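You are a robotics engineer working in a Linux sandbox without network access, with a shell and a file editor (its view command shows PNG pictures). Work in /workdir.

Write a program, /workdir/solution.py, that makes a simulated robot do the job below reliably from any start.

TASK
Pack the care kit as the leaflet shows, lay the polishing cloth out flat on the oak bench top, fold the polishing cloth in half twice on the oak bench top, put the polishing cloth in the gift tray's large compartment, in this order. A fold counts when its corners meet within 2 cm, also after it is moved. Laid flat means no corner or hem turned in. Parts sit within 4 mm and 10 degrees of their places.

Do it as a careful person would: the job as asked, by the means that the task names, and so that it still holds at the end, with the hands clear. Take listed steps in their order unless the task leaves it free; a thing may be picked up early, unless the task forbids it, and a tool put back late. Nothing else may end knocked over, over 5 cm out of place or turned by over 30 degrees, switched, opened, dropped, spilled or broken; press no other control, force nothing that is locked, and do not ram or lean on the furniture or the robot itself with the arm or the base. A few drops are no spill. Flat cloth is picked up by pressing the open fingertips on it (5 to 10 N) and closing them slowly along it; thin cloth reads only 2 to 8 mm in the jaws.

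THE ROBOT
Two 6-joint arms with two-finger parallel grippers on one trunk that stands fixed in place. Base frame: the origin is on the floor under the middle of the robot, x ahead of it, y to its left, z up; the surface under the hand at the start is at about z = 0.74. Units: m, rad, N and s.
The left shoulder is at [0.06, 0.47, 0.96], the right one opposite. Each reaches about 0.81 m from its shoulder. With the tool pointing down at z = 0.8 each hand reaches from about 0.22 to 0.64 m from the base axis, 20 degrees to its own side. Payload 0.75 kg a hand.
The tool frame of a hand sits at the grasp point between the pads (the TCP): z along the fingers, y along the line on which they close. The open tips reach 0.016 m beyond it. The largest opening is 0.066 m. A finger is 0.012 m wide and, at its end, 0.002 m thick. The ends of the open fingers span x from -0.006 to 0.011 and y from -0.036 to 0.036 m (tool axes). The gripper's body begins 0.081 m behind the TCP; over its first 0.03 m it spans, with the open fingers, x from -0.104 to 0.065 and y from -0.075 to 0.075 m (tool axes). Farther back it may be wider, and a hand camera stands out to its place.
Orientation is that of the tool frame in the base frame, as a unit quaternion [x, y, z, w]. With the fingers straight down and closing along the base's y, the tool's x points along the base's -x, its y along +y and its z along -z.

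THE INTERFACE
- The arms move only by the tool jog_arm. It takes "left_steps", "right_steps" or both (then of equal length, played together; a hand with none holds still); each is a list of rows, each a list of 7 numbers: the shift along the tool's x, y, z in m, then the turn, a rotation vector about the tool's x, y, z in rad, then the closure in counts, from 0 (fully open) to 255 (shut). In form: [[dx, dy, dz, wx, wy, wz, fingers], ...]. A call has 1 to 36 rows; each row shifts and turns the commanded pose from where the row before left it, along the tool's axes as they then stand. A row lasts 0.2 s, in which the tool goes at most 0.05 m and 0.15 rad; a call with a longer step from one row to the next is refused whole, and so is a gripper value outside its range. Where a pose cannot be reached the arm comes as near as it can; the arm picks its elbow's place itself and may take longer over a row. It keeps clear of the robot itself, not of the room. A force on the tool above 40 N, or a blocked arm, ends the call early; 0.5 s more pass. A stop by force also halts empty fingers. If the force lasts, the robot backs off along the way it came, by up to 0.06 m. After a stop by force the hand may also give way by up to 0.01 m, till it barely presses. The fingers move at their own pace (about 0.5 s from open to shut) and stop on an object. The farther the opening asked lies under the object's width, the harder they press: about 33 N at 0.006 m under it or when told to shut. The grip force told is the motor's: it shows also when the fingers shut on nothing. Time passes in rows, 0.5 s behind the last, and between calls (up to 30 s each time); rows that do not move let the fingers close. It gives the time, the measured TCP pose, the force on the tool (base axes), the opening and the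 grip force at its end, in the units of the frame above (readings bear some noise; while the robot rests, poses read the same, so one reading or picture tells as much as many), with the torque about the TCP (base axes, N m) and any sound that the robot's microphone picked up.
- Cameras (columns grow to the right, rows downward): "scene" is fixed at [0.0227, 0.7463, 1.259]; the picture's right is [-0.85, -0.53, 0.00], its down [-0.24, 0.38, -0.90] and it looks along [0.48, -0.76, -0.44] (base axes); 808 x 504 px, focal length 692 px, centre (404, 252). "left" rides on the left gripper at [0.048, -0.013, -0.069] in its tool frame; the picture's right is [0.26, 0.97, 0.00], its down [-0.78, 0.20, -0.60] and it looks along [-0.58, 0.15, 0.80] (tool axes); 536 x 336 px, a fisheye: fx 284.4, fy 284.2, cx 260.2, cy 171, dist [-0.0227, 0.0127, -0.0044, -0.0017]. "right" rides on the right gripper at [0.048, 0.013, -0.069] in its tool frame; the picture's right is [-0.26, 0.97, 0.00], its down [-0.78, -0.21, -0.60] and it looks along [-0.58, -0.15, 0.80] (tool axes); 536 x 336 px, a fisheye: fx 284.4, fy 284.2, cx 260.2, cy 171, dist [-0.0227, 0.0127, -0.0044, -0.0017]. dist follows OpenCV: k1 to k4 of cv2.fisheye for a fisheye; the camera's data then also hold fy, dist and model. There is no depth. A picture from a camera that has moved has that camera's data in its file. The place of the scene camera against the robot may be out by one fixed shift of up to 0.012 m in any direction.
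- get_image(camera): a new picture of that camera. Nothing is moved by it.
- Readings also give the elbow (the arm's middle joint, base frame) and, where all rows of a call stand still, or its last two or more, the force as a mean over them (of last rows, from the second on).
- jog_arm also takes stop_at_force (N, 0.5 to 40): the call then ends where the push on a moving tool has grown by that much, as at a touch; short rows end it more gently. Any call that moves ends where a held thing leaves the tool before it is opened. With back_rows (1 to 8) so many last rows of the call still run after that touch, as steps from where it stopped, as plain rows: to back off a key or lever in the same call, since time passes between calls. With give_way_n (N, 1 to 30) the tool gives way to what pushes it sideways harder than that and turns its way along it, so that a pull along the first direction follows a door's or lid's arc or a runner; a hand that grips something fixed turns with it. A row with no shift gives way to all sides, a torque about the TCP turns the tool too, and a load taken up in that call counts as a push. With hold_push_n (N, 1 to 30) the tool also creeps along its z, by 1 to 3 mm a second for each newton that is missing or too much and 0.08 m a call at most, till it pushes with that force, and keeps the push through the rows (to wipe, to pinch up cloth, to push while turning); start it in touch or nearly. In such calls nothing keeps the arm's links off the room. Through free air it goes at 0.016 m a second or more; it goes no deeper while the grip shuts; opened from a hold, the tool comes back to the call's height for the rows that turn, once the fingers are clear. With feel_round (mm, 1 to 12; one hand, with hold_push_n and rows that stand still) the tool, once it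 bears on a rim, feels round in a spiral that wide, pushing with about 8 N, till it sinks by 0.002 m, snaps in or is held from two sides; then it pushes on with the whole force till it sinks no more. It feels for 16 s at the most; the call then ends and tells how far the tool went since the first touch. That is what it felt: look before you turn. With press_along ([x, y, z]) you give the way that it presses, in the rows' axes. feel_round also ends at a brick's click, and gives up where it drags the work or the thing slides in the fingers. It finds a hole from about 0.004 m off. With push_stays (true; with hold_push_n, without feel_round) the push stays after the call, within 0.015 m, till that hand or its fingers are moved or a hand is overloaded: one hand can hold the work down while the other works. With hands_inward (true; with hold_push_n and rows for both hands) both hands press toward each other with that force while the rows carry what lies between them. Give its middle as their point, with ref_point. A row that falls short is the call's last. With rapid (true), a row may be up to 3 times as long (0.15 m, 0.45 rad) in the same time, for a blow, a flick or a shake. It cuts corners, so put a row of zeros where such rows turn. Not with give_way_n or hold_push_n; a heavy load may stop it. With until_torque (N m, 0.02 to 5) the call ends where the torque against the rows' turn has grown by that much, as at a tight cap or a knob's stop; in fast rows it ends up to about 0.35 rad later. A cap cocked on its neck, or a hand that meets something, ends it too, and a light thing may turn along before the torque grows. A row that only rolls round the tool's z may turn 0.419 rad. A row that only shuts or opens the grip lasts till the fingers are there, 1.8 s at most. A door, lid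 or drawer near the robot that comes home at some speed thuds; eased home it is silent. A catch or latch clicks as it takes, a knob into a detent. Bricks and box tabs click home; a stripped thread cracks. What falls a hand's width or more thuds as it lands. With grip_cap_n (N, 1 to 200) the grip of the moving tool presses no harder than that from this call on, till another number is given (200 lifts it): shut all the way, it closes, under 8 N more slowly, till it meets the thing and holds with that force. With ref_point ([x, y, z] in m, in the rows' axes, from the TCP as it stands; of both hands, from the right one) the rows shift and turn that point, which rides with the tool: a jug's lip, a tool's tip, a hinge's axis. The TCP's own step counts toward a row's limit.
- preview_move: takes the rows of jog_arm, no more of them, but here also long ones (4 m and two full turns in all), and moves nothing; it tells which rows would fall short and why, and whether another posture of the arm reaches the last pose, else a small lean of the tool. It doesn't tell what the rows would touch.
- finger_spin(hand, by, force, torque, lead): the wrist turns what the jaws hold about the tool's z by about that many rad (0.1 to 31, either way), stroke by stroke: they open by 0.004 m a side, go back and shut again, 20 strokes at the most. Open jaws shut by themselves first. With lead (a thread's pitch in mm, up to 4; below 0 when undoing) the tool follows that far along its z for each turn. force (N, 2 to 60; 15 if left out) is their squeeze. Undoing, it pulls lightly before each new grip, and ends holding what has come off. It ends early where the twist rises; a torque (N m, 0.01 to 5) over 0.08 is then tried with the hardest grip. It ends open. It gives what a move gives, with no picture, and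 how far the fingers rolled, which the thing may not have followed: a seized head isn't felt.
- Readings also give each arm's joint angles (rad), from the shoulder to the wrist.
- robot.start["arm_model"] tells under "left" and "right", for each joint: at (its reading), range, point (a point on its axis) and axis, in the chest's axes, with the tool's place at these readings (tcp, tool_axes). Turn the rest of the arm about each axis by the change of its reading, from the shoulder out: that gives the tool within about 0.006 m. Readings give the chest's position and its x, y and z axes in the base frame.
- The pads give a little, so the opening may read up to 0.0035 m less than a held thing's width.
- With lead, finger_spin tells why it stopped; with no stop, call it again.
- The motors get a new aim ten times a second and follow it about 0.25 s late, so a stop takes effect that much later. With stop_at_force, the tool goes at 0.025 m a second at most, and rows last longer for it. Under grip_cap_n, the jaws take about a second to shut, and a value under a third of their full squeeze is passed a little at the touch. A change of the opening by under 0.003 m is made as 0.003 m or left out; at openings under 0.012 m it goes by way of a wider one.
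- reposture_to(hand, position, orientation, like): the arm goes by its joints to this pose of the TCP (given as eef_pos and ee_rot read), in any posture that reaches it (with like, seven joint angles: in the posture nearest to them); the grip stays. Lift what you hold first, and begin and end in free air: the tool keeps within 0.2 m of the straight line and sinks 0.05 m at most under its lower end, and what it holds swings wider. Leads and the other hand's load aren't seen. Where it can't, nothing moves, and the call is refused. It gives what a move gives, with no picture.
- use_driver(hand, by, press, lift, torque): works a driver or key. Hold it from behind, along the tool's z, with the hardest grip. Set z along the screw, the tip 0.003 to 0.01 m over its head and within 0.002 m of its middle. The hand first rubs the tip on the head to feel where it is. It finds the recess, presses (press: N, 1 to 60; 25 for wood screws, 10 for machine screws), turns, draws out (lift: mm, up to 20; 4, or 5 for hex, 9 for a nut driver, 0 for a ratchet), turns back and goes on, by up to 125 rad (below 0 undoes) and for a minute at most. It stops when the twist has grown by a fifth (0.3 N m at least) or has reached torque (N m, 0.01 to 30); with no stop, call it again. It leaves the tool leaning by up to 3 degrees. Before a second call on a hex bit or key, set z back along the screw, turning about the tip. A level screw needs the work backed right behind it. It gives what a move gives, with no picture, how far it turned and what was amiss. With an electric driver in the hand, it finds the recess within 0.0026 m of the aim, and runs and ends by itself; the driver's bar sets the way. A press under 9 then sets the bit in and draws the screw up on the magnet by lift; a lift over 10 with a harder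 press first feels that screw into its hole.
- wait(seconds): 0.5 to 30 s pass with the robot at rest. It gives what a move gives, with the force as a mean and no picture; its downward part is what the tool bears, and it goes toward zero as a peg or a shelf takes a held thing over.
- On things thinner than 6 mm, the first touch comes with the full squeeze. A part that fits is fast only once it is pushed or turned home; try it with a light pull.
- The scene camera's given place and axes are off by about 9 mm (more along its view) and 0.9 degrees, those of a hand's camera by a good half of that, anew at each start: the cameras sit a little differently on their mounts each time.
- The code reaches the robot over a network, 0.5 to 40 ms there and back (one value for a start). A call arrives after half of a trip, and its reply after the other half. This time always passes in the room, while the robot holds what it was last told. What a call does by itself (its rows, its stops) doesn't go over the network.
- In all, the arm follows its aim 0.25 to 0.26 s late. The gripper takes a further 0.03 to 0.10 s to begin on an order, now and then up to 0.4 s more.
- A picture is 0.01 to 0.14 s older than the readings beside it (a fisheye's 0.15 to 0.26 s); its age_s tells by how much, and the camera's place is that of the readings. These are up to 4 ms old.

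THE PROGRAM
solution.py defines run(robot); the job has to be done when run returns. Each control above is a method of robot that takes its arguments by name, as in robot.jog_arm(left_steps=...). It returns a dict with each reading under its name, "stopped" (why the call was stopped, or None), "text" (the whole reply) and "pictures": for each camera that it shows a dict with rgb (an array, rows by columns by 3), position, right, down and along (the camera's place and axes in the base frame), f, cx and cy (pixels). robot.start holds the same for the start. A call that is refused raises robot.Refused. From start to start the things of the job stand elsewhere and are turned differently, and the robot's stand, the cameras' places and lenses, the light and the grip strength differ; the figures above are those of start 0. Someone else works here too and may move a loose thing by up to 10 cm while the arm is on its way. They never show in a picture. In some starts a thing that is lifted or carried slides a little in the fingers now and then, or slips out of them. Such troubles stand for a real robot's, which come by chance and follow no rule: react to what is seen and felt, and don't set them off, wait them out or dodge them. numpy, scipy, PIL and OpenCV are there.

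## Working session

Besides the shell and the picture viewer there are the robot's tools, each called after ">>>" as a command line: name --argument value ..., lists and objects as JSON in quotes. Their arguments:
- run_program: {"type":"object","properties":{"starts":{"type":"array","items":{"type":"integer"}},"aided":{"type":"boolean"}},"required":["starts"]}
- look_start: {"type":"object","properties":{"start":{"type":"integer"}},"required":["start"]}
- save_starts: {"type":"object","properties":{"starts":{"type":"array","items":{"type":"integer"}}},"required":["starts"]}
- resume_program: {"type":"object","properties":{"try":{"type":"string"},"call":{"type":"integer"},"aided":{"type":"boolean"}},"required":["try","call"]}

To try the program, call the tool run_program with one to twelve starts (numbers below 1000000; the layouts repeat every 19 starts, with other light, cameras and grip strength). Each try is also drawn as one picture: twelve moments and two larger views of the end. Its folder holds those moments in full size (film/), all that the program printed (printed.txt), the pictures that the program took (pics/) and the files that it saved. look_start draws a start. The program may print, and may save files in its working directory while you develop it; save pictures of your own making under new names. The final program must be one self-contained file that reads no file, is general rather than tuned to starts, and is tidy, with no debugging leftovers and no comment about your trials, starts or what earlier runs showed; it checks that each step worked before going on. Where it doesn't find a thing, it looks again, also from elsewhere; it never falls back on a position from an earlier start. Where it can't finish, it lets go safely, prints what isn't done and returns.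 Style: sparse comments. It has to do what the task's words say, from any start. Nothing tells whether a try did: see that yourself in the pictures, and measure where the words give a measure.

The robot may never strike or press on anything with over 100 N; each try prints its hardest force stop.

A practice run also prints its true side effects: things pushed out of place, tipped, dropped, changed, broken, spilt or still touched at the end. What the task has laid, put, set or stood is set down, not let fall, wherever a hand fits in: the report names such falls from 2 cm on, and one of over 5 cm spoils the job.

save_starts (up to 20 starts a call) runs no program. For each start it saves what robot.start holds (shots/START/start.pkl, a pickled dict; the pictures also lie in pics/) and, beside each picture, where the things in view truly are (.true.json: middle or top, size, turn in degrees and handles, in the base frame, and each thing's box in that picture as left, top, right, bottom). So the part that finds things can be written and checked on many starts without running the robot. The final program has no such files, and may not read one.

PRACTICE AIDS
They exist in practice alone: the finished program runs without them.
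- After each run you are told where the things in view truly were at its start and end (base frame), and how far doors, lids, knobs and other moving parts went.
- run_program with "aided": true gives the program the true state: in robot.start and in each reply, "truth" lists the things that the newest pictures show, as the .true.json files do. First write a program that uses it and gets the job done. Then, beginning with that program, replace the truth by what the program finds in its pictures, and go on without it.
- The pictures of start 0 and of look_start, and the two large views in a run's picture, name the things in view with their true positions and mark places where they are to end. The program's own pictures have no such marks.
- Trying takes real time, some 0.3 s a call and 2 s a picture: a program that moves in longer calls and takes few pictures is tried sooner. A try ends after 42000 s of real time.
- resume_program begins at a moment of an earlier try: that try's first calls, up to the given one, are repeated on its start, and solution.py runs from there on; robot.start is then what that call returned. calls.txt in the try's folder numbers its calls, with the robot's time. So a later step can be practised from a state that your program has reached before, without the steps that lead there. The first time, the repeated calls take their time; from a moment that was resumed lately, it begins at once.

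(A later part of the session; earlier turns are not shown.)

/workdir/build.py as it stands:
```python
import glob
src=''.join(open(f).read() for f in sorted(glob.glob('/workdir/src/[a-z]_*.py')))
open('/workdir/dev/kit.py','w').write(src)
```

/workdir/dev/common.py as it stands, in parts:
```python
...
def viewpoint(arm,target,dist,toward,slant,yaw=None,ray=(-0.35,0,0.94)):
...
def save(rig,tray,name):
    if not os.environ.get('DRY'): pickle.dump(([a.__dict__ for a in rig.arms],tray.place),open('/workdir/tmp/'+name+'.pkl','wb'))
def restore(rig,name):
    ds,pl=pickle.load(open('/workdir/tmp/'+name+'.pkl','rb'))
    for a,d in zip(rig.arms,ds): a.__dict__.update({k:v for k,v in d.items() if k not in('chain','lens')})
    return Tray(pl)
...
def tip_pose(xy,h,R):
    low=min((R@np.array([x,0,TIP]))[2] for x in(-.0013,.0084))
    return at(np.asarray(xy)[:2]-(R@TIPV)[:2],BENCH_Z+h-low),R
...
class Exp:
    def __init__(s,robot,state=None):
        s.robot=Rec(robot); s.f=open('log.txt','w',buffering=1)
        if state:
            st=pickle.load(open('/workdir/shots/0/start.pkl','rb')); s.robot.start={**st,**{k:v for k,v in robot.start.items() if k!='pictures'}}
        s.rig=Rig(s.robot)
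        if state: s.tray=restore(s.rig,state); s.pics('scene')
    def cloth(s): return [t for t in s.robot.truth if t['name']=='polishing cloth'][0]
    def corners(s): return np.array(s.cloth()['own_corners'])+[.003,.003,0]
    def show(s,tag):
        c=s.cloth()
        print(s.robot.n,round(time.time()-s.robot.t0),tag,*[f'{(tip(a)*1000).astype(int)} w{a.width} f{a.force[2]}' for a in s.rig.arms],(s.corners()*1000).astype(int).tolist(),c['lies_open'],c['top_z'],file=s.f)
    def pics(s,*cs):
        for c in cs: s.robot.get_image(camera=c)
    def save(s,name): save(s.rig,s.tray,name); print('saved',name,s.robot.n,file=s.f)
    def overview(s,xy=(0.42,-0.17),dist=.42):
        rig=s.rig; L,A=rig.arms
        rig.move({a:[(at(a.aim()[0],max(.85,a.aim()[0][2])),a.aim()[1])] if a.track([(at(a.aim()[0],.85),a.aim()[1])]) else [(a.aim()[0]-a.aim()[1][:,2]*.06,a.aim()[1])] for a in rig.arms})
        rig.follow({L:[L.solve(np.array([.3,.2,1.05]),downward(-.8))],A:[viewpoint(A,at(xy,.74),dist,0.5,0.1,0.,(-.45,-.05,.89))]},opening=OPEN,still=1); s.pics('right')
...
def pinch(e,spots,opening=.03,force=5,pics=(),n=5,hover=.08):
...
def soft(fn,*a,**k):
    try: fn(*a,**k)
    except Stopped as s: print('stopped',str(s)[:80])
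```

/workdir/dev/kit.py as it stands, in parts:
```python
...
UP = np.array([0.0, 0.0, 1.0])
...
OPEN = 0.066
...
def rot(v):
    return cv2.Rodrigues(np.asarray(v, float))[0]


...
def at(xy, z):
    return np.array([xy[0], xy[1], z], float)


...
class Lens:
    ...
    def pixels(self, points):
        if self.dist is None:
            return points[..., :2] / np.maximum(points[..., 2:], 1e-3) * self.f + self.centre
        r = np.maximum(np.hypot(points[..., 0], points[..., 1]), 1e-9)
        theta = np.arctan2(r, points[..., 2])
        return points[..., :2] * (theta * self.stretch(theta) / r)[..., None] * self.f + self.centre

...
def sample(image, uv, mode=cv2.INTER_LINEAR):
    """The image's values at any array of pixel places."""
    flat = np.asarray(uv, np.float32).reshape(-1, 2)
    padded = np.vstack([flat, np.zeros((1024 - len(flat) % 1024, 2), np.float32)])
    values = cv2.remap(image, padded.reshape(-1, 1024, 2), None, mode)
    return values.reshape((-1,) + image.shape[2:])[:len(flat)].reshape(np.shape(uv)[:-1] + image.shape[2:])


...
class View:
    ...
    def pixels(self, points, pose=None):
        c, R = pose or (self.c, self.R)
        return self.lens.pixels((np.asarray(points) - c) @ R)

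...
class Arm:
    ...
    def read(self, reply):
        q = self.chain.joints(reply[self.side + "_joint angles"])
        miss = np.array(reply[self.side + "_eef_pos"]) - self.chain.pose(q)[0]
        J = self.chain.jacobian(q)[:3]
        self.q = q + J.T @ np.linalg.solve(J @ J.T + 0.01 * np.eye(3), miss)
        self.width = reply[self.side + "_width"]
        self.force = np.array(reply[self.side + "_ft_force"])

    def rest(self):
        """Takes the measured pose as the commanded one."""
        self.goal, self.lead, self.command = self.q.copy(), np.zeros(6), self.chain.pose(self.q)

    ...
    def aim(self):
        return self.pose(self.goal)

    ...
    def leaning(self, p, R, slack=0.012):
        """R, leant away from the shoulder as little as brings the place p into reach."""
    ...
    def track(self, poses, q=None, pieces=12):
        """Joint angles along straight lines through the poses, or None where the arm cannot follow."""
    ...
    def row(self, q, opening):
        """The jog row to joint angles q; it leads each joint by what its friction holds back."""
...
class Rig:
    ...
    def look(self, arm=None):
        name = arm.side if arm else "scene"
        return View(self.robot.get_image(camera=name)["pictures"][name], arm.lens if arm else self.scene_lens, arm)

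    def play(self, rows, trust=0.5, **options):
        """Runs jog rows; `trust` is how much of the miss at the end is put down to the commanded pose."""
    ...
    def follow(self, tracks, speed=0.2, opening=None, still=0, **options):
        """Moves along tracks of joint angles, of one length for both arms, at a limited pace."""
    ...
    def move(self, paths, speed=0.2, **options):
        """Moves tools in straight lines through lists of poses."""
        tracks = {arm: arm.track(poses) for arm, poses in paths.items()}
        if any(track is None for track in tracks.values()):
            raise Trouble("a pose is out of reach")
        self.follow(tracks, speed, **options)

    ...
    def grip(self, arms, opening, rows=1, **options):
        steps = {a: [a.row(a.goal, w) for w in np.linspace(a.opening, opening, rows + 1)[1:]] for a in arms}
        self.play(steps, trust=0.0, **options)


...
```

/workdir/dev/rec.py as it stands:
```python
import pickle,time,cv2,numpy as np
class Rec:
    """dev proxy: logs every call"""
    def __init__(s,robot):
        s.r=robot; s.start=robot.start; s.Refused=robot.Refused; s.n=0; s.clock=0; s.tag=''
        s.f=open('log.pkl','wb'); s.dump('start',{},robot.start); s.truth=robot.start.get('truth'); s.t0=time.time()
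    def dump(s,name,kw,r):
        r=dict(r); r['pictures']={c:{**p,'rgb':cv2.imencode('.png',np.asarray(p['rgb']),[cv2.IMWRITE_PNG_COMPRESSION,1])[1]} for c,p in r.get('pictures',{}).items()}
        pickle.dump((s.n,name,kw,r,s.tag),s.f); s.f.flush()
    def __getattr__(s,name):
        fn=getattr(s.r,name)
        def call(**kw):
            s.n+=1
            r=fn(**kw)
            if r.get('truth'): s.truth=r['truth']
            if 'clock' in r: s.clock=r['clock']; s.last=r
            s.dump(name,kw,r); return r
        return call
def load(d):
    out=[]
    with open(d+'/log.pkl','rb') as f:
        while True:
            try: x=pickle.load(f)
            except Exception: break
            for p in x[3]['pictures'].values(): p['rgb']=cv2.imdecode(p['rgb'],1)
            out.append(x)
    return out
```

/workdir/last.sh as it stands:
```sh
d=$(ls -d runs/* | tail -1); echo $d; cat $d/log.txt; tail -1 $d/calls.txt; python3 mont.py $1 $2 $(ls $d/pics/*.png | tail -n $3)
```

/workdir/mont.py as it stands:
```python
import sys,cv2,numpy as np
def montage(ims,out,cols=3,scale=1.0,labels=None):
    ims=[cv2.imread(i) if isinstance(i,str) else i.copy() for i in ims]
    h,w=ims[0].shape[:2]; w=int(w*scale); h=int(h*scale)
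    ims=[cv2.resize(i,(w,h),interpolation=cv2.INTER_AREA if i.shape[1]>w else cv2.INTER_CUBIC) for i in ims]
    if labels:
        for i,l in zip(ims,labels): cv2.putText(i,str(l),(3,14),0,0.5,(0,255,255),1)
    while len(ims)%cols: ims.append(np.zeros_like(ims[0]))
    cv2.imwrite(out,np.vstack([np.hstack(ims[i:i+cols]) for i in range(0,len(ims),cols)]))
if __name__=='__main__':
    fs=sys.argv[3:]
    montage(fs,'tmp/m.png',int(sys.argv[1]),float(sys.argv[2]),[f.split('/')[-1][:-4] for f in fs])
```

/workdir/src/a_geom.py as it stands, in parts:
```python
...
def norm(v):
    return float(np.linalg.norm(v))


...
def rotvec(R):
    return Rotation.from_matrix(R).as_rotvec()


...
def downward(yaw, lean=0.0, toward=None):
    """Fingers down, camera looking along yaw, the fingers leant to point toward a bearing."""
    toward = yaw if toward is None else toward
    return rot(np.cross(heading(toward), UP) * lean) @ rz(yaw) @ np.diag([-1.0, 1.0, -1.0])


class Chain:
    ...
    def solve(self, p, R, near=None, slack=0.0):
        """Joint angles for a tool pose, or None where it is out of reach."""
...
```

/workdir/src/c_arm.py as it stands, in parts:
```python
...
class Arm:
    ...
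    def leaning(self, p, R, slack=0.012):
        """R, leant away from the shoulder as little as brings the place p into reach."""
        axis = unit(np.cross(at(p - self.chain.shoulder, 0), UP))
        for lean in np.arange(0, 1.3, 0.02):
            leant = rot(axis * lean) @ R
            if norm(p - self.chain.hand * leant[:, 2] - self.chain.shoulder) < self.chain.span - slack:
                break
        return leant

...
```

View /workdir/tmp/m.png

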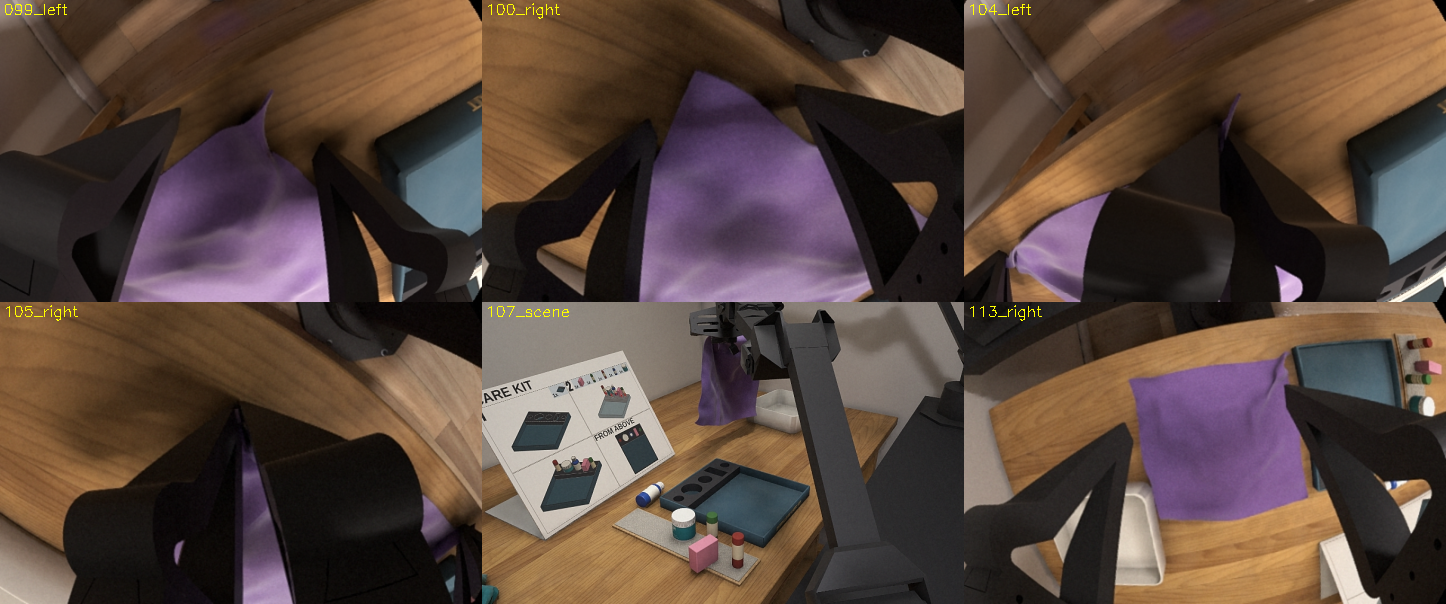

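```bash
cd /workdir && ls runs/014_start0/film && python3 - <<'E'
import cv2,numpy as np,glob
a=cv2.imread('runs/014_start0/pics/113_right.png')[30:280,140:420]
f=sorted(glob.glob('runs/014_start0/film/*'))
b=cv2.imread(f[-1]); print(b.shape)
c=cv2.imread('runs/014_start0/film.png')[700:900,300:580]
d=cv2.imread('runs/014_start0/pics/107_scene.png')[30:230,330:500]
r=lambda x:cv2.resize(x,(int(x.shape[1]*500/x.shape[0]),500),interpolation=cv2.INTER_CUBIC)
cv2.imwrite('tmp/m.png',np.hstack([r(a),r(c),r(d)]))
E
```

```text
00_120s.png
01_120s.png
02_120s.png
03_127s.png
04_127s.png
05_135s.png
06_135s.png
07_141s.png
08_141s.png
09_151s.png
10_151s.png
11_151s.png
(400, 640, 3)
```

View /workdir/tmp/m.png

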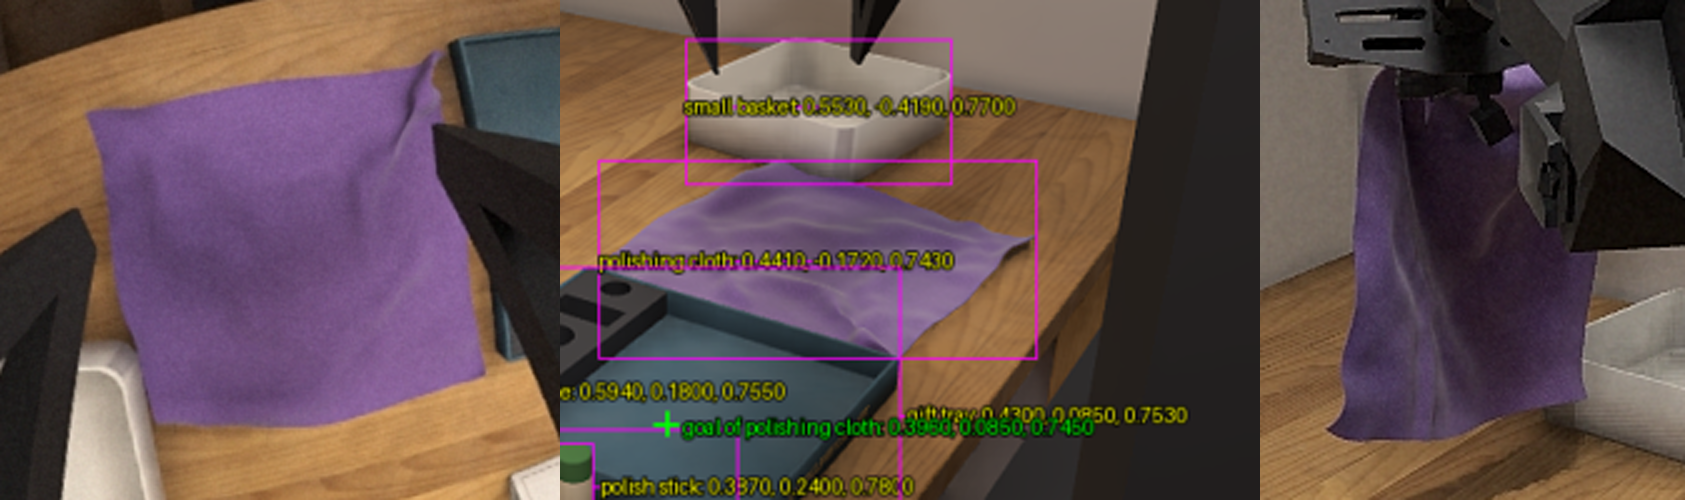

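```bash
cd /workdir && cat >> dev/common.py <<'E'
def is_cloth(c):
    r,g,b=c[...,0],c[...,1],c[...,2]
    return (b>1.2*g+3)&(r>1.08*g)&(b>1.02*r)
def hem(rig,arm,xy,out):
    """where the cloth ends along out, seen from the hand"""
    v=rig.look(arm); t=np.arange(-.04,.05,.001); pts=at(xy,.743)+t[:,None]*out
    m=is_cloth(sample(v.rgb,v.pixels(pts)))
    return pts[np.nonzero(m)[0].max()] if m.any() else at(xy,.743)
E
cat > solution.py <<'E'
import sys; sys.path[:0]=['/workdir/dev']
from common import *
@guarded
def run(robot):
    e=Exp(robot,'flat2'); rig=e.rig; L,A=rig.arms
    out=np.array([-1.,0,0])
    for y,op,inside in((-.275,.03,.022),(-.21,.03,.012),(-.15,.045,.035),(-.10,.03,.02),(-.24,.03,.017),(-.18,.03,.008)):
        R=downward(math.pi/2); xy=np.array([.31,y,0])
        rig.follow({A:[A.solve(*tip_pose(xy,.06,R))]},opening=OPEN,still=1)
        xy=hem(rig,A,xy,out)+out*(op/2-inside)
        pinch(e,{A:(xy,R)},op,hover=.04); e.pics('right')
        soft(rig.move,{A:[tip_pose(xy+[.01,0,0],.03,R)]},.1); e.pics('right'); e.show('up')
        soft(rig.move,{A:[tip_pose(xy-[.005,0,0],.005,R)]},.1); rig.grip([A],op,2)
        soft(rig.move,{A:[tip_pose(xy,.05,R)]},.1)
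    e.overview((.39,-.17))
E
python3 dev/dry.py 014_start0
```

```text
dry time 70
```

>>> resume_program --try "014_start0" --call 89 --aided true

```text
start 0: the program ran to its end; ended at 197 s after 43 calls; force stops 0; side effects: care cloth is still touched; picture: runs/015_start0/film.png
truly, at the start (base frame, m): silver dip jar middle [0.445, 0.251, 0.772], turned 136.0 degrees; gem wash bottle middle [0.594, 0.18, 0.755], turned -173.0 degrees; rouge stick middle [0.316, 0.266, 0.78], turned 77.0 degrees; polish stick middle [0.387, 0.24, 0.78], turned 2.0 degrees; buffing block middle [0.367, 0.295, 0.771], turned 167.0 degrees; polishing cloth middle [0.572, -0.428, 0.759], its own corners [[0.676, -0.353, 0.781], [0.496, -0.334, 0.745], [0.464, -0.491, 0.745], [0.646, -0.5, 0.747]], 40% lying open; oak bench top top [0.645, 0.085, 0.74], turned -90.0 degrees; gift tray's large compartment top [0.396, 0.085, 0.745], turned -90.0 degrees; care goods board middle [0.44, 0.265, 0.744], turned -90.0 degrees; gift tray middle [0.43, 0.085, 0.753], turned -90.0 degrees; care kit leaflet middle [0.77, 0.198, 0.873], turned -87.0 degrees
truly, at the end (base frame, m): silver dip jar middle [0.445, 0.251, 0.772], turned 136.0 degrees; gem wash bottle middle [0.594, 0.18, 0.755], turned -173.0 degrees; rouge stick middle [0.316, 0.266, 0.78], turned 77.0 degrees; polish stick middle [0.387, 0.24, 0.78], turned 2.0 degrees; buffing block middle [0.367, 0.295, 0.771], turned 167.0 degrees; polishing cloth middle [0.398, -0.168, 0.742], its own corners [[0.275, -0.044, 0.743], [0.252, -0.292, 0.746], [0.53, -0.307, 0.741], [0.523, -0.032, 0.751]], 94% lying open; oak bench top top [0.645, 0.085, 0.74], turned -90.0 degrees; gift tray's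 large compartment top [0.396, 0.085, 0.745], turned -90.0 degrees; gift tray middle [0.43, 0.085, 0.753], turned -90.0 degrees; care goods board middle [0.44, 0.265, 0.744], turned -90.0 degrees; small basket middle [0.553, -0.419, 0.77], turned -98.0 degrees
EXC Stopped('stopped in row 7 (right hand): the held thing left the tool; the commanded pose is now the measured one') [('run', 11), ('pinch', 89), ('play', 462)]
```

```bash
cd /workdir && cat > crop.py <<'E'
"""crop.py cols scale x0 y0 x1 y1 n : montage of crops of the last run's last n pictures"""
import sys,glob,cv2,numpy as np,os
cols,sc=int(sys.argv[1]),float(sys.argv[2]); x0,y0,x1,y1=map(int,sys.argv[3:7])
fs=sys.argv[7:]
if fs[0].isdigit(): fs=sorted(glob.glob(sorted(glob.glob('/workdir/runs/*'))[-1]+'/pics/*.png'))[-int(fs[0]):]
ims=[]
for f in fs:
    im=cv2.resize(cv2.imread(f)[y0:y1,x0:x1],None,fx=sc,fy=sc,interpolation=cv2.INTER_CUBIC); im=(255*(im/255.)**.7).astype(np.uint8)
    cv2.putText(im,os.path.basename(f)[:-4],(2,12),0,.4,(0,255,255)); ims.append(im)
while len(ims)%cols: ims.append(ims[0]*0)
cv2.imwrite('/workdir/tmp/m.png',np.vstack([np.hstack(ims[i:i+cols]) for i in range(0,len(ims),cols)]))
E
grep -v '^[0-9]' runs/015_start0/log.txt; cut -c1-75 runs/015_start0/log.txt | grep '^[0-9]'; python3 crop.py 6 1.2 170 20 380 200 $(ls runs/015_start0/pics/*.png | tail -19 | head -18)
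```

```text
  pinch right t 3.5 dz -0.0001 w 0.0016 g 32.7 f [-0.5 -0.9 10.6]
  pinch right t 3.1 dz 0.0002 w 0.0 g 20.2 f [ 3.6  3.2 11.5]
  pinch right t 3.3 dz -0.0001 w 0.0023 g 21.1 f [-4.1 -6.5  9.4]
10 18 up [ 295  204 1037] w0.066 f1.8 [ 322 -273  771] w0.0016 f-9.9 [[298,
22 39 up [ 295  204 1037] w0.066 f2.5 [ 307 -208  771] w0.0 f-8.6 [[290, -2
34 59 up [ 295  204 1037] w0.066 f2.7 [ 317 -150  769] w0.0023 f-8.5 [[269,
```

View /workdir/tmp/m.png

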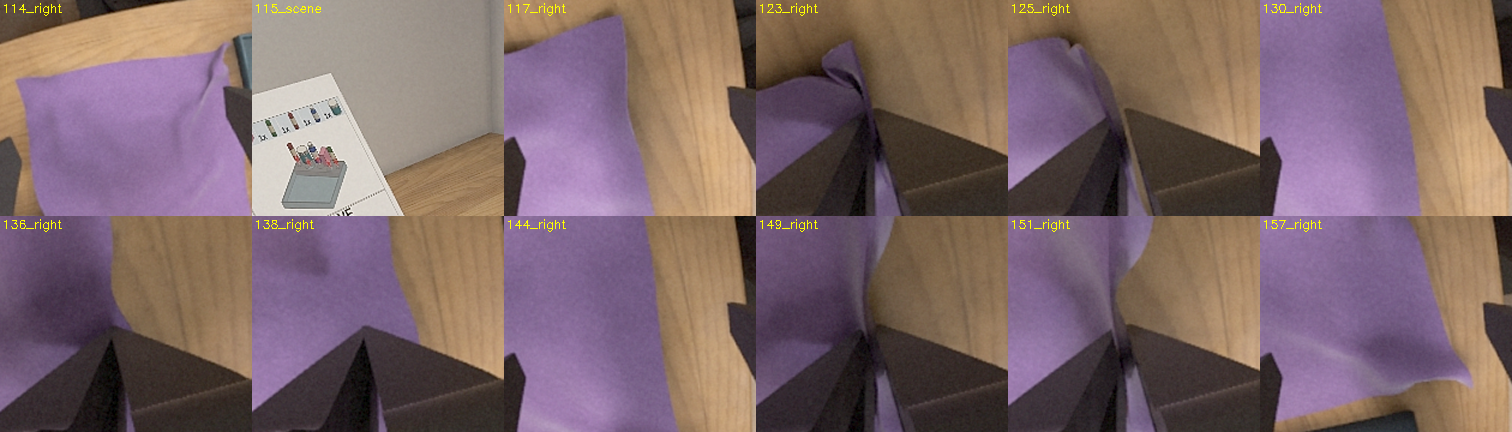

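```bash
cd /workdir && python3 - <<'E'
s=open('dev/common.py').read()
s=s.replace("if state: s.tray=restore(s.rig,state); s.pics('scene')","""if state:
            s.tray=restore(s.rig,state.strip('*'))
            if '*' in state:
                for a in s.rig.arms: a.read(robot.start); a.rest()
            s.pics('scene')""")
s+='''
def drag(e,moves,opening=.01,force=3):
    rig=e.rig
    rig.follow({a:[a.solve(*tip_pose(p,.05,R))] for a,(p,q,R) in moves.items()},opening=opening)
    rig.move({a:[tip_pose(p,.014,R)] for a,(p,q,R) in moves.items()},.1,trust=1)
    rig.move({a:[tip_pose(p,.003,R)] for a,(p,q,R) in moves.items()},.04,trust=0)
    R=list(moves.values())[0][2]
    rows={a:[a.row(a.goal,opening)]*2+[a.row(k,opening) for k in a.track([tip_pose(q,.003,R)],pieces=6)] for a,(p,q,R) in moves.items()}
    rig.play(rows,trust=1,hold_push_n=force,press_along=(R.T@-UP).tolist())
    e.show('dragged')
    rig.move({a:[tip_pose(q,.05,R)] for a,(p,q,R) in moves.items()},.1)
def closeups(e,ks=(0,1,2,3),h=.05):
    rig=e.rig; A=rig.right; C=e.corners()
    for k in ks:
        rig.follow({A:[viewpoint(A,C[k],.2,0.5,0.1,None,(-.45,-.05,.89))]},opening=OPEN,still=1); e.pics('right')
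'''
open('dev/common.py','w').write(s)
E
tail -1 runs/015_start0/calls.txt
cat > solution.py <<'E'
import sys; sys.path[:0]=['/workdir/dev']
from common import *
@guarded
def run(robot):
    e=Exp(robot,'flat2*'); rig=e.rig; L,A=rig.arms
    rig.grip([A],.03); rig.move({A:[(at(A.aim()[0],.82),A.aim()[1])]})
    C=e.corners(); p=C[3]+[-.035,-.035,0]
    drag(e,{A:(p,p+[.04,-.0,0],downward(0.5))})
    C=e.corners(); p=C[2]+[-.035,.035,0]
    drag(e,{A:(p,p+[.03,-.01,0],downward(0.5))})
    closeups(e)
    e.overview((.39,-.17)); e.show('flat'); e.save('flat3')
E
python3 dev/dry.py 014_start0
```

```text
132 196.8 s jog_arm
EXC ValueError('all the input array dimensions except for the concatenation axis must match exactly, but along dimension 1, the array at index 0 has size 6 and the array at index 1 has size 1') [('run', 8), ('drag', 112), ('follow', 468), ('vstack', 292)]
dry time 3
```

>>> resume_program --try "015_start0" --call 132 --aided true

```text
start 0: the program ran to its end; ended at 203 s after 6 calls; force stops 0; side effects: care cloth is still touched; picture: runs/016_start0/film.png
truly, at the start (base frame, m): silver dip jar middle [0.445, 0.251, 0.772], turned 136.0 degrees; gem wash bottle middle [0.594, 0.18, 0.755], turned -173.0 degrees; rouge stick middle [0.316, 0.266, 0.78], turned 77.0 degrees; polish stick middle [0.387, 0.24, 0.78], turned 2.0 degrees; buffing block middle [0.367, 0.295, 0.771], turned 167.0 degrees; polishing cloth middle [0.572, -0.428, 0.759], its own corners [[0.676, -0.353, 0.781], [0.496, -0.334, 0.745], [0.464, -0.491, 0.745], [0.646, -0.5, 0.747]], 40% lying open; oak bench top top [0.645, 0.085, 0.74], turned -90.0 degrees; gift tray's large compartment top [0.396, 0.085, 0.745], turned -90.0 degrees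; care goods board middle [0.44, 0.265, 0.744], turned -90.0 degrees; gift tray middle [0.43, 0.085, 0.753], turned -90.0 degrees; care kit leaflet middle [0.77, 0.198, 0.873], turned -87.0 degrees
truly, at the end (base frame, m): silver dip jar middle [0.445, 0.251, 0.772], turned 136.0 degrees; gem wash bottle middle [0.594, 0.18, 0.755], turned -173.0 degrees; rouge stick middle [0.316, 0.266, 0.78], turned 77.0 degrees; polish stick middle [0.387, 0.24, 0.78], turned 2.0 degrees; buffing block middle [0.367, 0.295, 0.771], turned 167.0 degrees; polishing cloth middle [0.397, -0.167, 0.742], its own corners [[0.261, -0.032, 0.745], [0.252, -0.291, 0.746], [0.53, -0.307, 0.741], [0.524, -0.032, 0.751]], 97% lying open; oak bench top top [0.645, 0.085, 0.74], turned -90.0 degrees; gift tray's large compartment top [0.396, 0.085, 0.745], turned -90.0 degrees; gift tray middle [0.43, 0.085, 0.753], turned -90.0 degrees; care goods board middle [0.44, 0.265, 0.744], turned -90.0 degrees; small basket middle [0.553, -0.419, 0.77], turned -98.0 degrees; care kit leaflet middle [0.77, 0.198, 0.873], turned -87.0 degrees
EXC TypeError("'NoneType' object is not iterable") [('run', 8), ('drag', 116)]
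```

```bash
cd /workdir && sh last.sh 3 0.9 6 | cut -c1-10,40-; python3 crop.py 5 1.3 150 0 400 280 5
```

```text
runs/016_s
138 203.4 
```

View /workdir/tmp/m.png

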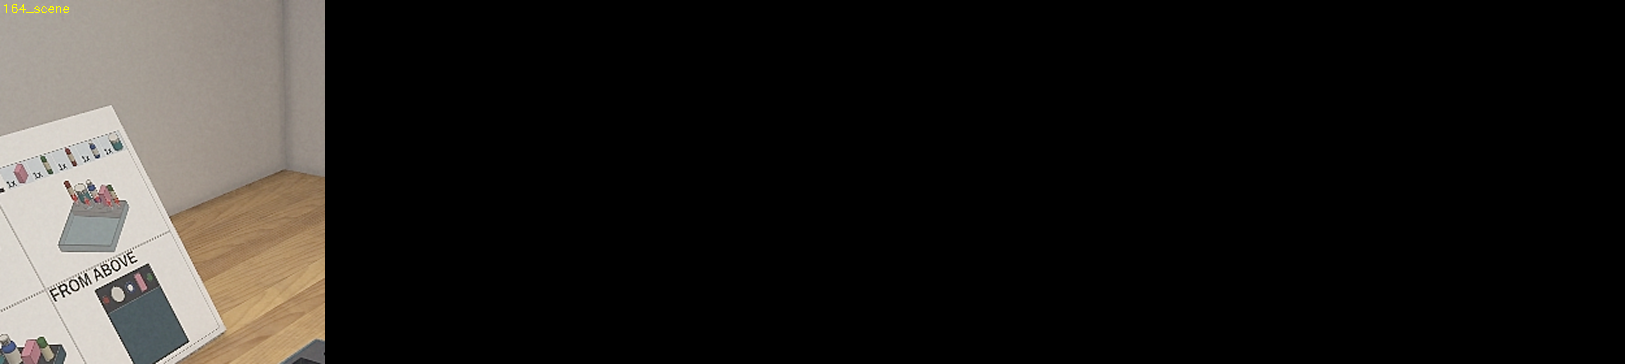

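```bash
cd /workdir && sed -i 's/p+\[.04,-.0,0\],downward(0.5)/p+[.04,-.0,0],downward(0.7,.4)/' solution.py && python3 dev/dry.py 015_start0
```

```text
dry time 33
```

>>> resume_program --try "015_start0" --call 132 --aided true

```text
start 0: the program ran to its end; ended at 234 s after 24 calls; force stops 0; side effects: none; picture: runs/017_start0/film.png
truly, at the start (base frame, m): silver dip jar middle [0.445, 0.251, 0.772], turned 136.0 degrees; gem wash bottle middle [0.594, 0.18, 0.755], turned -173.0 degrees; rouge stick middle [0.316, 0.266, 0.78], turned 77.0 degrees; polish stick middle [0.387, 0.24, 0.78], turned 2.0 degrees; buffing block middle [0.367, 0.295, 0.771], turned 167.0 degrees; polishing cloth middle [0.572, -0.428, 0.759], its own corners [[0.676, -0.353, 0.781], [0.496, -0.334, 0.745], [0.464, -0.491, 0.745], [0.646, -0.5, 0.747]], 40% lying open; oak bench top top [0.645, 0.085, 0.74], turned -90.0 degrees; gift tray's large compartment top [0.396, 0.085, 0.745], turned -90.0 degrees; care goods board middle [0.44, 0.265, 0.744], turned -90.0 degrees; gift tray middle [0.43, 0.085, 0.753], turned -90.0 degrees; care kit leaflet middle [0.77, 0.198, 0.873], turned -87.0 degrees
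truly, at the end (base frame, m): silver dip jar middle [0.445, 0.251, 0.772], turned 136.0 degrees; gem wash bottle middle [0.594, 0.18, 0.755], turned -173.0 degrees; rouge stick middle [0.316, 0.266, 0.78], turned 77.0 degrees; polish stick middle [0.387, 0.24, 0.78], turned 2.0 degrees; buffing block middle [0.367, 0.295, 0.771], turned 167.0 degrees; polishing cloth middle [0.446, -0.173, 0.742], its own corners [[0.305, -0.034, 0.748], [0.304, -0.3, 0.746], [0.579, -0.315, 0.741], [0.575, -0.039, 0.751]], 98% lying open; oak bench top top [0.645, 0.085, 0.74], turned -90.0 degrees; gift tray's large compartment top [0.396, 0.085, 0.745], turned -90.0 degrees; care goods board middle [0.44, 0.265, 0.744], turned -90.0 degrees; gift tray middle [0.43, 0.085, 0.753], turned -90.0 degrees; small basket middle [0.552, -0.427, 0.77], turned -97.0 degrees
```

```bash
cd /workdir && sh last.sh 3 0.9 6 | cut -c1-14,40-; tail -1 runs/017*/calls.txt; python3 crop.py 5 1.3 150 0 400 280 5
```

```text
runs/017_start
7 15 dragged [.0 [533 -55 746] w0.0096 f8.5 [[296, -13, 742], [275, -271, 746], [550, -304, 741], [568, -28, 751]] 0.99 0.756
12 29 dragged 0.7 [ 547 -275  743] w0.0095 f8.4 [[305, -31, 748], [308, -297, 746], [584, -308, 741], [573, -32, 751]] 0.99 0.753
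24 49 flat [ 26 [ 361 -189 1057] w0.0659 f5.2 [[308, -31, 748], [307, -297, 746], [582, -312, 741], [578, -36, 751]] 0.98 0.753
saved flat3 24
156 233.9 s ge
156 233.9 s get_image
```

View /workdir/tmp/m.png

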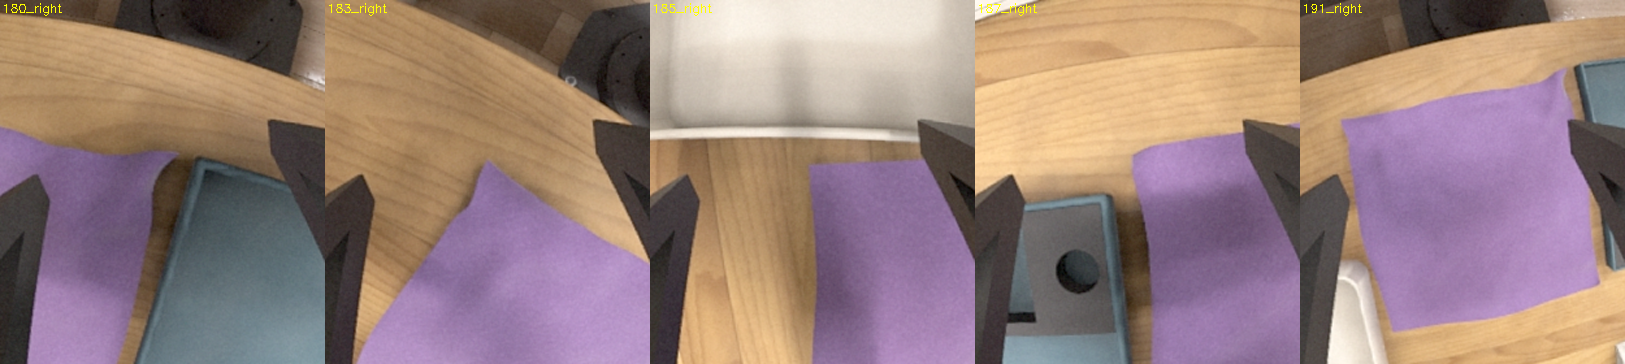

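```bash
cd /workdir && cat >> dev/common.py <<'E'
def variant():
    v=open('/workdir/tmp/var').read().split()
    if not os.environ.get('DRY'): open('/workdir/tmp/var','w').write(' '.join(v[1:]+v[:1]))
    return os.environ.get('V',v[0])
def blend(R0,R1,f): return R0@rot(rotvec(R0.T@R1)*f)
E
cat > solution.py <<'E'
import sys; sys.path[:0]=['/workdir/dev']
from common import *
@guarded
def run(robot):
    e=Exp(robot,'flat3'); rig=e.rig; L,A=rig.arms; v=variant(); print(v,file=e.f)
    C=e.corners(); q=math.pi/4
    if v=='A': off=[.015,.015]; end=[.015,.015]; op=.055; R={L:(downward(-q,.8),downward(-q,.8)),A:(downward(q,.8),downward(q,.0))}
    if v=='B': off=[.015,.015]; end=[.015,.015]; op=.055; R={L:(downward(-q,0),downward(-3*q,0)),A:(downward(q,0),downward(3*q,.0))}
    if v=='C': off=[.012,.025]; end=[.025,.025]; op=.04; R={L:(downward(-2*q,.6),downward(-2*q,.6)),A:(downward(2*q,.6),downward(2*q,.6))}
    if v=='D': off=[.010,.012]; end=[.015,.025]; op=.04; R={L:(downward(0,.8),downward(0,.6)),A:(downward(0,.8),downward(0,-.2))}
    g={L:C[0]+[off[0],-off[1],0],A:C[1]+[*off,0]}; t={L:C[3]+[-end[0],-end[1],0],A:C[2]+[-end[0],end[1],0]}
    rig.follow({A:[A.solve(*tip_pose(g[A],.1,R[A][0]))]})
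    pinch(e,{a:(g[a],R[a][0]) for a in g},op,n=7); e.show('pinched')
    fs=((.1,.05),(.3,.10),(.5,.11),(.7,.09),(.9,.05),(1,.018))
    def arc(a):
        out=[]
        for f,h in fs:
            xy=g[a]+(t[a]-g[a])*f; Rf=a.leaning(at(xy,.756+h),blend(*R[a],f)); out.append(tip_pose(xy,h,Rf))
        return out
    rig.move({a:arc(a) for a in g},.12,trust=1); e.pics('left','right'); e.show('over')
    rig.grip(rig.arms,.04,3); e.pics('left','right')
    e.overview((.48,-.17),.32); e.show('fold1'); e.save('fold1'+v)
E
echo A B C D > tmp/var; for v in A B C D; do V=$v python3 dev/dry.py 017_start0; done
```

```text
EXC Trouble('a pose is out of reach') [('run', 20), ('move', 490)]
dry time 16
dry time 25
EXC Trouble('a pose is out of reach') [('run', 20), ('move', 490)]
dry time 16
EXC Trouble('a pose is out of reach') [('run', 20), ('move', 490)]
dry time 17
```

```bash
cd /workdir && python3 - <<'E'
s=open('solution.py').read()
s=s.replace("    rig.move({a:arc(a)","    if os.environ.get('DRY'):\n        for a in g:\n            if a.track(arc(a)) is None: print(a.side,a.goal,*[a.solve(*p) for p in arc(a)],sep='\\n')\n    rig.move({a:arc(a)")
open('solution.py','w').write(s)
E
for v in A C D; do V=$v python3 dev/dry.py 017_start0; done; python3 -c "
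import pickle;print(pickle.load(open('/workdir/shots/0/start.pkl','rb'))['arm_model']['left']['range'])"
```

```text
right
[ 0.4569  0.4863  2.7224 -0.2538 -0.8229 -0.0514]
[ 0.4143  0.1925  2.643  -0.5238 -0.4017  0.2216]
[ 0.3639  0.0757  2.3614  0.8876  0.3141 -1.201 ]
[ 0.3373  0.2014  2.0616  0.3541  0.575  -0.6974]
[ 0.3219  0.4201  1.7515  0.1826  0.799  -0.5627]
[ 0.3122  0.6996  1.3836  0.0768  1.0281 -0.4982]
[ 0.3086  0.8814  1.1479  0.0352  1.1536 -0.4804]
EXC Trouble('a pose is out of reach') [('run', 23), ('move', 490)]
dry time 16
left
[-0.9828  0.8167  1.4758 -0.8661  0.46    1.2077]
[-0.9437  0.752   1.4072 -0.7248  0.5811  1.0743]
[-0.8719  0.7579  1.2062 -0.6177  0.7785  0.9825]
[-0.8078  0.868   0.961  -0.5834  0.9259  0.9624]
[-0.7491  1.0337  0.7193 -0.5983  0.986   1.003 ]
[-0.6904  1.1277  0.7528 -0.8346  0.7417  1.345 ]
None
EXC Trouble('a pose is out of reach') [('run', 23), ('move', 490)]
dry time 16
left
[-1.348   0.9894  1.2158  0.9021  1.0283 -1.9649]
[-1.2978  0.9074  1.1854  0.8367  1.0542 -1.8178]
[-1.2022  0.8853  1.0247  0.722   1.1045 -1.5721]
[-1.1135  0.9834  0.7797  0.621   1.1589 -1.3714]
[-1.0391  1.0532  0.7362  0.6514  0.9994 -1.4137]
[-0.9729  1.1517  0.7518  0.8466  0.7407 -1.6547]
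None
right
[ 1.033   0.4867  2.5933  1.1517 -0.7323 -0.1099]
[ 0.8803  0.2259  2.5434  1.4335 -0.5029 -0.6249]
[ 0.6493  0.1071  2.286  -0.706   0.4954  1.2695]
[ 0.4966  0.2426  1.9708 -0.1995  0.721   0.6565]
[ 0.3944  0.4914  1.6126 -0.0146  0.9882  0.4178]
[0.3236 0.8309 1.1338 0.0707 1.3124 0.3081]
[0.2963 1.0855 0.7527 0.0979 1.5349 0.2822]
EXC Trouble('a pose is out of reach') [('run', 23), ('move', 490)]
dry time 17
[[-3.05433, 3.05433], [-1.81514, 1.22173], [0.0, 0.0], [0.03491, 3.10669], [-3.05433, 3.05433], [-1.8326, 2.19911], [-3.05433, 3.05433]]
```

```bash
cd /workdir && python3 - <<'E'
s=open('src/c_arm.py').read()
s=s.replace("""            if norm(p - self.chain.hand * leant[:, 2] - self.chain.shoulder) < self.chain.span - slack:
                break
        return leant""","""            if self.chain.solve(p, leant, None, slack) is not None:
                return leant
        return R""")
open('src/c_arm.py','w').write(s)
s=open('solution.py').read()
s=s.replace("A:(downward(q,.8),downward(q,.0))","A:(downward(q,.15),downward(q,-.1))").replace("A:(downward(0,.8),downward(0,-.2))","A:(downward(0,.3),downward(0,-.2))")
open('solution.py','w').write(s)
E
python3 build.py; for v in A B C D; do V=$v python3 dev/dry.py 017_start0; done
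```

```text
dry time 24
dry time 26
left
[-0.9828  0.8167  1.4758 -0.8661  0.46    1.2077]
[-0.9437  0.752   1.4072 -0.7248  0.5811  1.0743]
[-0.8719  0.7579  1.2062 -0.6177  0.7785  0.9825]
[-0.8078  0.868   0.961  -0.5834  0.9259  0.9624]
[-0.7491  1.0337  0.7193 -0.5983  0.986   1.003 ]
[-0.6883  1.0964  0.8455 -0.9536  0.6622  1.4892]
None
EXC Trouble('a pose is out of reach') [('run', 23), ('move', 490)]
dry time 16
left
[-1.348   0.9894  1.2158  0.9021  1.0283 -1.9649]
[-1.2978  0.9074  1.1854  0.8367  1.0542 -1.8178]
[-1.2022  0.8853  1.0247  0.722   1.1045 -1.5721]
[-1.1135  0.9834  0.7797  0.621   1.1589 -1.3714]
[-1.0391  1.0532  0.7362  0.6514  0.9994 -1.4137]
[-0.9792  1.1019  0.9534  1.2715  0.6135 -2.1567]
None
EXC Trouble('a pose is out of reach') [('run', 23), ('move', 490)]
dry time 15
```

```bash
cd /workdir && sed -i 's/end=\[.025,.025\]/end=[.04,.025]/; s/end=\[.015,.025\]/end=[.035,.02]/' solution.py; for v in C D; do V=$v python3 dev/dry.py 017_start0; done
```

```text
left
[-0.9828  0.8167  1.4758 -0.8661  0.46    1.2077]
[-0.9462  0.7495  1.4121 -0.7259  0.5779  1.0739]
[-0.8786  0.748   1.225  -0.6195  0.7677  0.9814]
[-0.8178  0.8458  1.0036 -0.5872  0.9034  0.9643]
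[-0.7632  1.0267  0.7205 -0.5728  1.0187  0.961 ]
[-0.7062  1.0966  0.7992 -0.8061  0.7497  1.3029]
None
EXC Trouble('a pose is out of reach') [('run', 23), ('move', 490)]
dry time 16
left
[-1.348   0.9894  1.2158  0.9021  1.0283 -1.9649]
[-1.3012  0.9041  1.1922  0.8377  1.0544 -1.8231]
[-1.2115  0.8713  1.052   0.7271  1.1015 -1.5899]
[-1.1276  0.9483  0.8483  0.6331  1.1422 -1.4069]
[-1.0529  1.062   0.6921  0.5944  1.0934 -1.3376]
[-0.9921  1.0967  0.844   0.8374  0.7522 -1.6651]
None
EXC Trouble('a pose is out of reach') [('run', 23), ('move', 490)]
dry time 15
```

>>> resume_program --try "017_start0" --call 156 --aided true

```text
start 0: the program ran to its end; ended at 262 s after 16 calls; force stops 0; side effects: none; picture: runs/018_start0/film.png
truly, at the start (base frame, m): silver dip jar middle [0.445, 0.251, 0.772], turned 136.0 degrees; gem wash bottle middle [0.594, 0.18, 0.755], turned -173.0 degrees; rouge stick middle [0.316, 0.266, 0.78], turned 77.0 degrees; polish stick middle [0.387, 0.24, 0.78], turned 2.0 degrees; buffing block middle [0.367, 0.295, 0.771], turned 167.0 degrees; polishing cloth middle [0.572, -0.428, 0.759], its own corners [[0.676, -0.353, 0.781], [0.496, -0.334, 0.745], [0.464, -0.491, 0.745], [0.646, -0.5, 0.747]], 40% lying open; oak bench top top [0.645, 0.085, 0.74], turned -90.0 degrees; gift tray's large compartment top [0.396, 0.085, 0.745], turned -90.0 degrees; care goods board middle [0.44, 0.265, 0.744], turned -90.0 degrees; gift tray middle [0.43, 0.085, 0.753], turned -90.0 degrees; care kit leaflet middle [0.77, 0.198, 0.873], turned -87.0 degrees
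truly, at the end (base frame, m): silver dip jar middle [0.445, 0.251, 0.772], turned 136.0 degrees; gem wash bottle middle [0.594, 0.18, 0.755], turned -173.0 degrees; rouge stick middle [0.316, 0.266, 0.78], turned 77.0 degrees; polish stick middle [0.387, 0.24, 0.78], turned 2.0 degrees; buffing block middle [0.367, 0.295, 0.771], turned 167.0 degrees; polishing cloth middle [0.519, -0.179, 0.743], its own corners [[0.604, -0.044, 0.753], [0.586, -0.315, 0.742], [0.562, -0.323, 0.741], [0.588, -0.051, 0.747]], 52% lying open; oak bench top top [0.645, 0.085, 0.74], turned -90.0 degrees; gift tray's large compartment top [0.409, 0.099, 0.745], turned -87.0 degrees; small basket middle [0.554, -0.438, 0.77], turned -99.0 degrees; care goods board middle [0.44, 0.265, 0.744], turned -90.0 degrees; gift tray middle [0.444, 0.101, 0.753], turned -87.0 degrees
```

>>> resume_program --try "017_start0" --call 156 --aided true

```text
start 0: the program ran to its end; ended at 243 s after 6 calls; force stops 1, the hardest at 58 N; side effects: care cloth is still touched; picture: runs/019_start0/film.png
truly, at the start (base frame, m): silver dip jar middle [0.445, 0.251, 0.772], turned 136.0 degrees; gem wash bottle middle [0.594, 0.18, 0.755], turned -173.0 degrees; rouge stick middle [0.316, 0.266, 0.78], turned 77.0 degrees; polish stick middle [0.387, 0.24, 0.78], turned 2.0 degrees; buffing block middle [0.367, 0.295, 0.771], turned 167.0 degrees; polishing cloth middle [0.572, -0.428, 0.759], its own corners [[0.676, -0.353, 0.781], [0.496, -0.334, 0.745], [0.464, -0.491, 0.745], [0.646, -0.5, 0.747]], 40% lying open; oak bench top top [0.645, 0.085, 0.74], turned -90.0 degrees; gift tray's large compartment top [0.396, 0.085, 0.745], turned -90.0 degrees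; care goods board middle [0.44, 0.265, 0.744], turned -90.0 degrees; gift tray middle [0.43, 0.085, 0.753], turned -90.0 degrees; care kit leaflet middle [0.77, 0.198, 0.873], turned -87.0 degrees
truly, at the end (base frame, m): silver dip jar middle [0.445, 0.251, 0.772], turned 136.0 degrees; gem wash bottle middle [0.632, 0.184, 0.755], turned 6.0 degrees; rouge stick middle [0.316, 0.266, 0.78], turned 77.0 degrees; polish stick middle [0.387, 0.24, 0.78], turned 2.0 degrees; buffing block middle [0.367, 0.295, 0.771], turned 167.0 degrees; polishing cloth middle [0.446, -0.173, 0.742], its own corners [[0.304, -0.034, 0.75], [0.306, -0.3, 0.749], [0.579, -0.315, 0.741], [0.575, -0.04, 0.751]], 99% lying open; oak bench top top [0.645, 0.085, 0.74], turned -90.0 degrees; gift tray's large compartment top [0.408, 0.099, 0.745], turned -99.0 degrees; gift tray middle [0.442, 0.094, 0.753], turned -99.0 degrees; small basket middle [0.552, -0.427, 0.77], turned -97.0 degrees; care goods board middle [0.44, 0.265, 0.744], turned -90.0 degrees
EXC Stopped('stopped in row 1 (left hand): the force on the tool passed its limit at 58 N (the readings are from after the stop); the commanded pose is now the measured one') [('run', 13), ('pinch', 93), ('play', 462)]
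```

>>> resume_program --try "017_start0" --call 156 --aided true

```text
start 0: the program ran to its end; ended at 262 s after 7 calls; force stops 0; side effects: care cloth is still touched; picture: runs/020_start0/film.png
truly, at the start (base frame, m): silver dip jar middle [0.445, 0.251, 0.772], turned 136.0 degrees; gem wash bottle middle [0.594, 0.18, 0.755], turned -173.0 degrees; rouge stick middle [0.316, 0.266, 0.78], turned 77.0 degrees; polish stick middle [0.387, 0.24, 0.78], turned 2.0 degrees; buffing block middle [0.367, 0.295, 0.771], turned 167.0 degrees; polishing cloth middle [0.572, -0.428, 0.759], its own corners [[0.676, -0.353, 0.781], [0.496, -0.334, 0.745], [0.464, -0.491, 0.745], [0.646, -0.5, 0.747]], 40% lying open; oak bench top top [0.645, 0.085, 0.74], turned -90.0 degrees; gift tray's large compartment top [0.396, 0.085, 0.745], turned -90.0 degrees; care goods board middle [0.44, 0.265, 0.744], turned -90.0 degrees; gift tray middle [0.43, 0.085, 0.753], turned -90.0 degrees; care kit leaflet middle [0.77, 0.198, 0.873], turned -87.0 degrees
truly, at the end (base frame, m): silver dip jar middle [0.445, 0.251, 0.772], turned 136.0 degrees; gem wash bottle middle [0.594, 0.18, 0.755], turned -173.0 degrees; rouge stick middle [0.316, 0.266, 0.78], turned 77.0 degrees; polish stick middle [0.387, 0.24, 0.78], turned 2.0 degrees; buffing block middle [0.367, 0.295, 0.771], turned 167.0 degrees; polishing cloth middle [0.435, -0.172, 0.742], its own corners [[0.321, -0.054, 0.756], [0.311, -0.298, 0.758], [0.574, -0.308, 0.741], [0.554, -0.032, 0.751]], 94% lying open; oak bench top top [0.645, 0.085, 0.74], turned -90.0 degrees; gift tray's large compartment top [0.396, 0.085, 0.745], turned -90.0 degrees; gift tray middle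 [0.43, 0.085, 0.753], turned -90.0 degrees; small basket middle [0.552, -0.427, 0.77], turned -97.0 degrees; care goods board middle [0.44, 0.265, 0.744], turned -90.0 degrees
EXC Trouble('a pose is out of reach') [('run', 23), ('move', 490)]
```

>>> resume_program --try "017_start0" --call 156 --aided true

```text
start 0: the program ran to its end; ended at 254 s after 7 calls; force stops 0; side effects: care cloth is still touched; picture: runs/021_start0/film.png
truly, at the start (base frame, m): silver dip jar middle [0.445, 0.251, 0.772], turned 136.0 degrees; gem wash bottle middle [0.594, 0.18, 0.755], turned -173.0 degrees; rouge stick middle [0.316, 0.266, 0.78], turned 77.0 degrees; polish stick middle [0.387, 0.24, 0.78], turned 2.0 degrees; buffing block middle [0.367, 0.295, 0.771], turned 167.0 degrees; polishing cloth middle [0.572, -0.428, 0.759], its own corners [[0.676, -0.353, 0.781], [0.496, -0.334, 0.745], [0.464, -0.491, 0.745], [0.646, -0.5, 0.747]], 40% lying open; oak bench top top [0.645, 0.085, 0.74], turned -90.0 degrees; gift tray's large compartment top [0.396, 0.085, 0.745], turned -90.0 degrees; care goods board middle [0.44, 0.265, 0.744], turned -90.0 degrees; gift tray middle [0.43, 0.085, 0.753], turned -90.0 degrees; care kit leaflet middle [0.77, 0.198, 0.873], turned -87.0 degrees
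truly, at the end (base frame, m): silver dip jar middle [0.445, 0.251, 0.772], turned 136.0 degrees; gem wash bottle middle [0.594, 0.18, 0.755], turned -173.0 degrees; rouge stick middle [0.316, 0.266, 0.78], turned 77.0 degrees; polish stick middle [0.387, 0.24, 0.78], turned 2.0 degrees; buffing block middle [0.367, 0.295, 0.771], turned 167.0 degrees; polishing cloth middle [0.446, -0.171, 0.742], its own corners [[0.305, -0.048, 0.742], [0.313, -0.287, 0.741], [0.578, -0.314, 0.741], [0.575, -0.039, 0.751]], 97% lying open; oak bench top top [0.645, 0.085, 0.74], turned -90.0 degrees; gift tray's large compartment top [0.401, 0.092, 0.745], turned -91.0 degrees; gift tray middle [0.436, 0.091, 0.753], turned -91.0 degrees; small basket middle [0.552, -0.427, 0.77], turned -97.0 degrees; care goods board middle [0.44, 0.265, 0.744], turned -90.0 degrees
EXC Stopped('stopped in row 6 (right hand): the held thing left the tool; the commanded pose is now the measured one') [('run', 13), ('pinch', 93), ('play', 462)]
```

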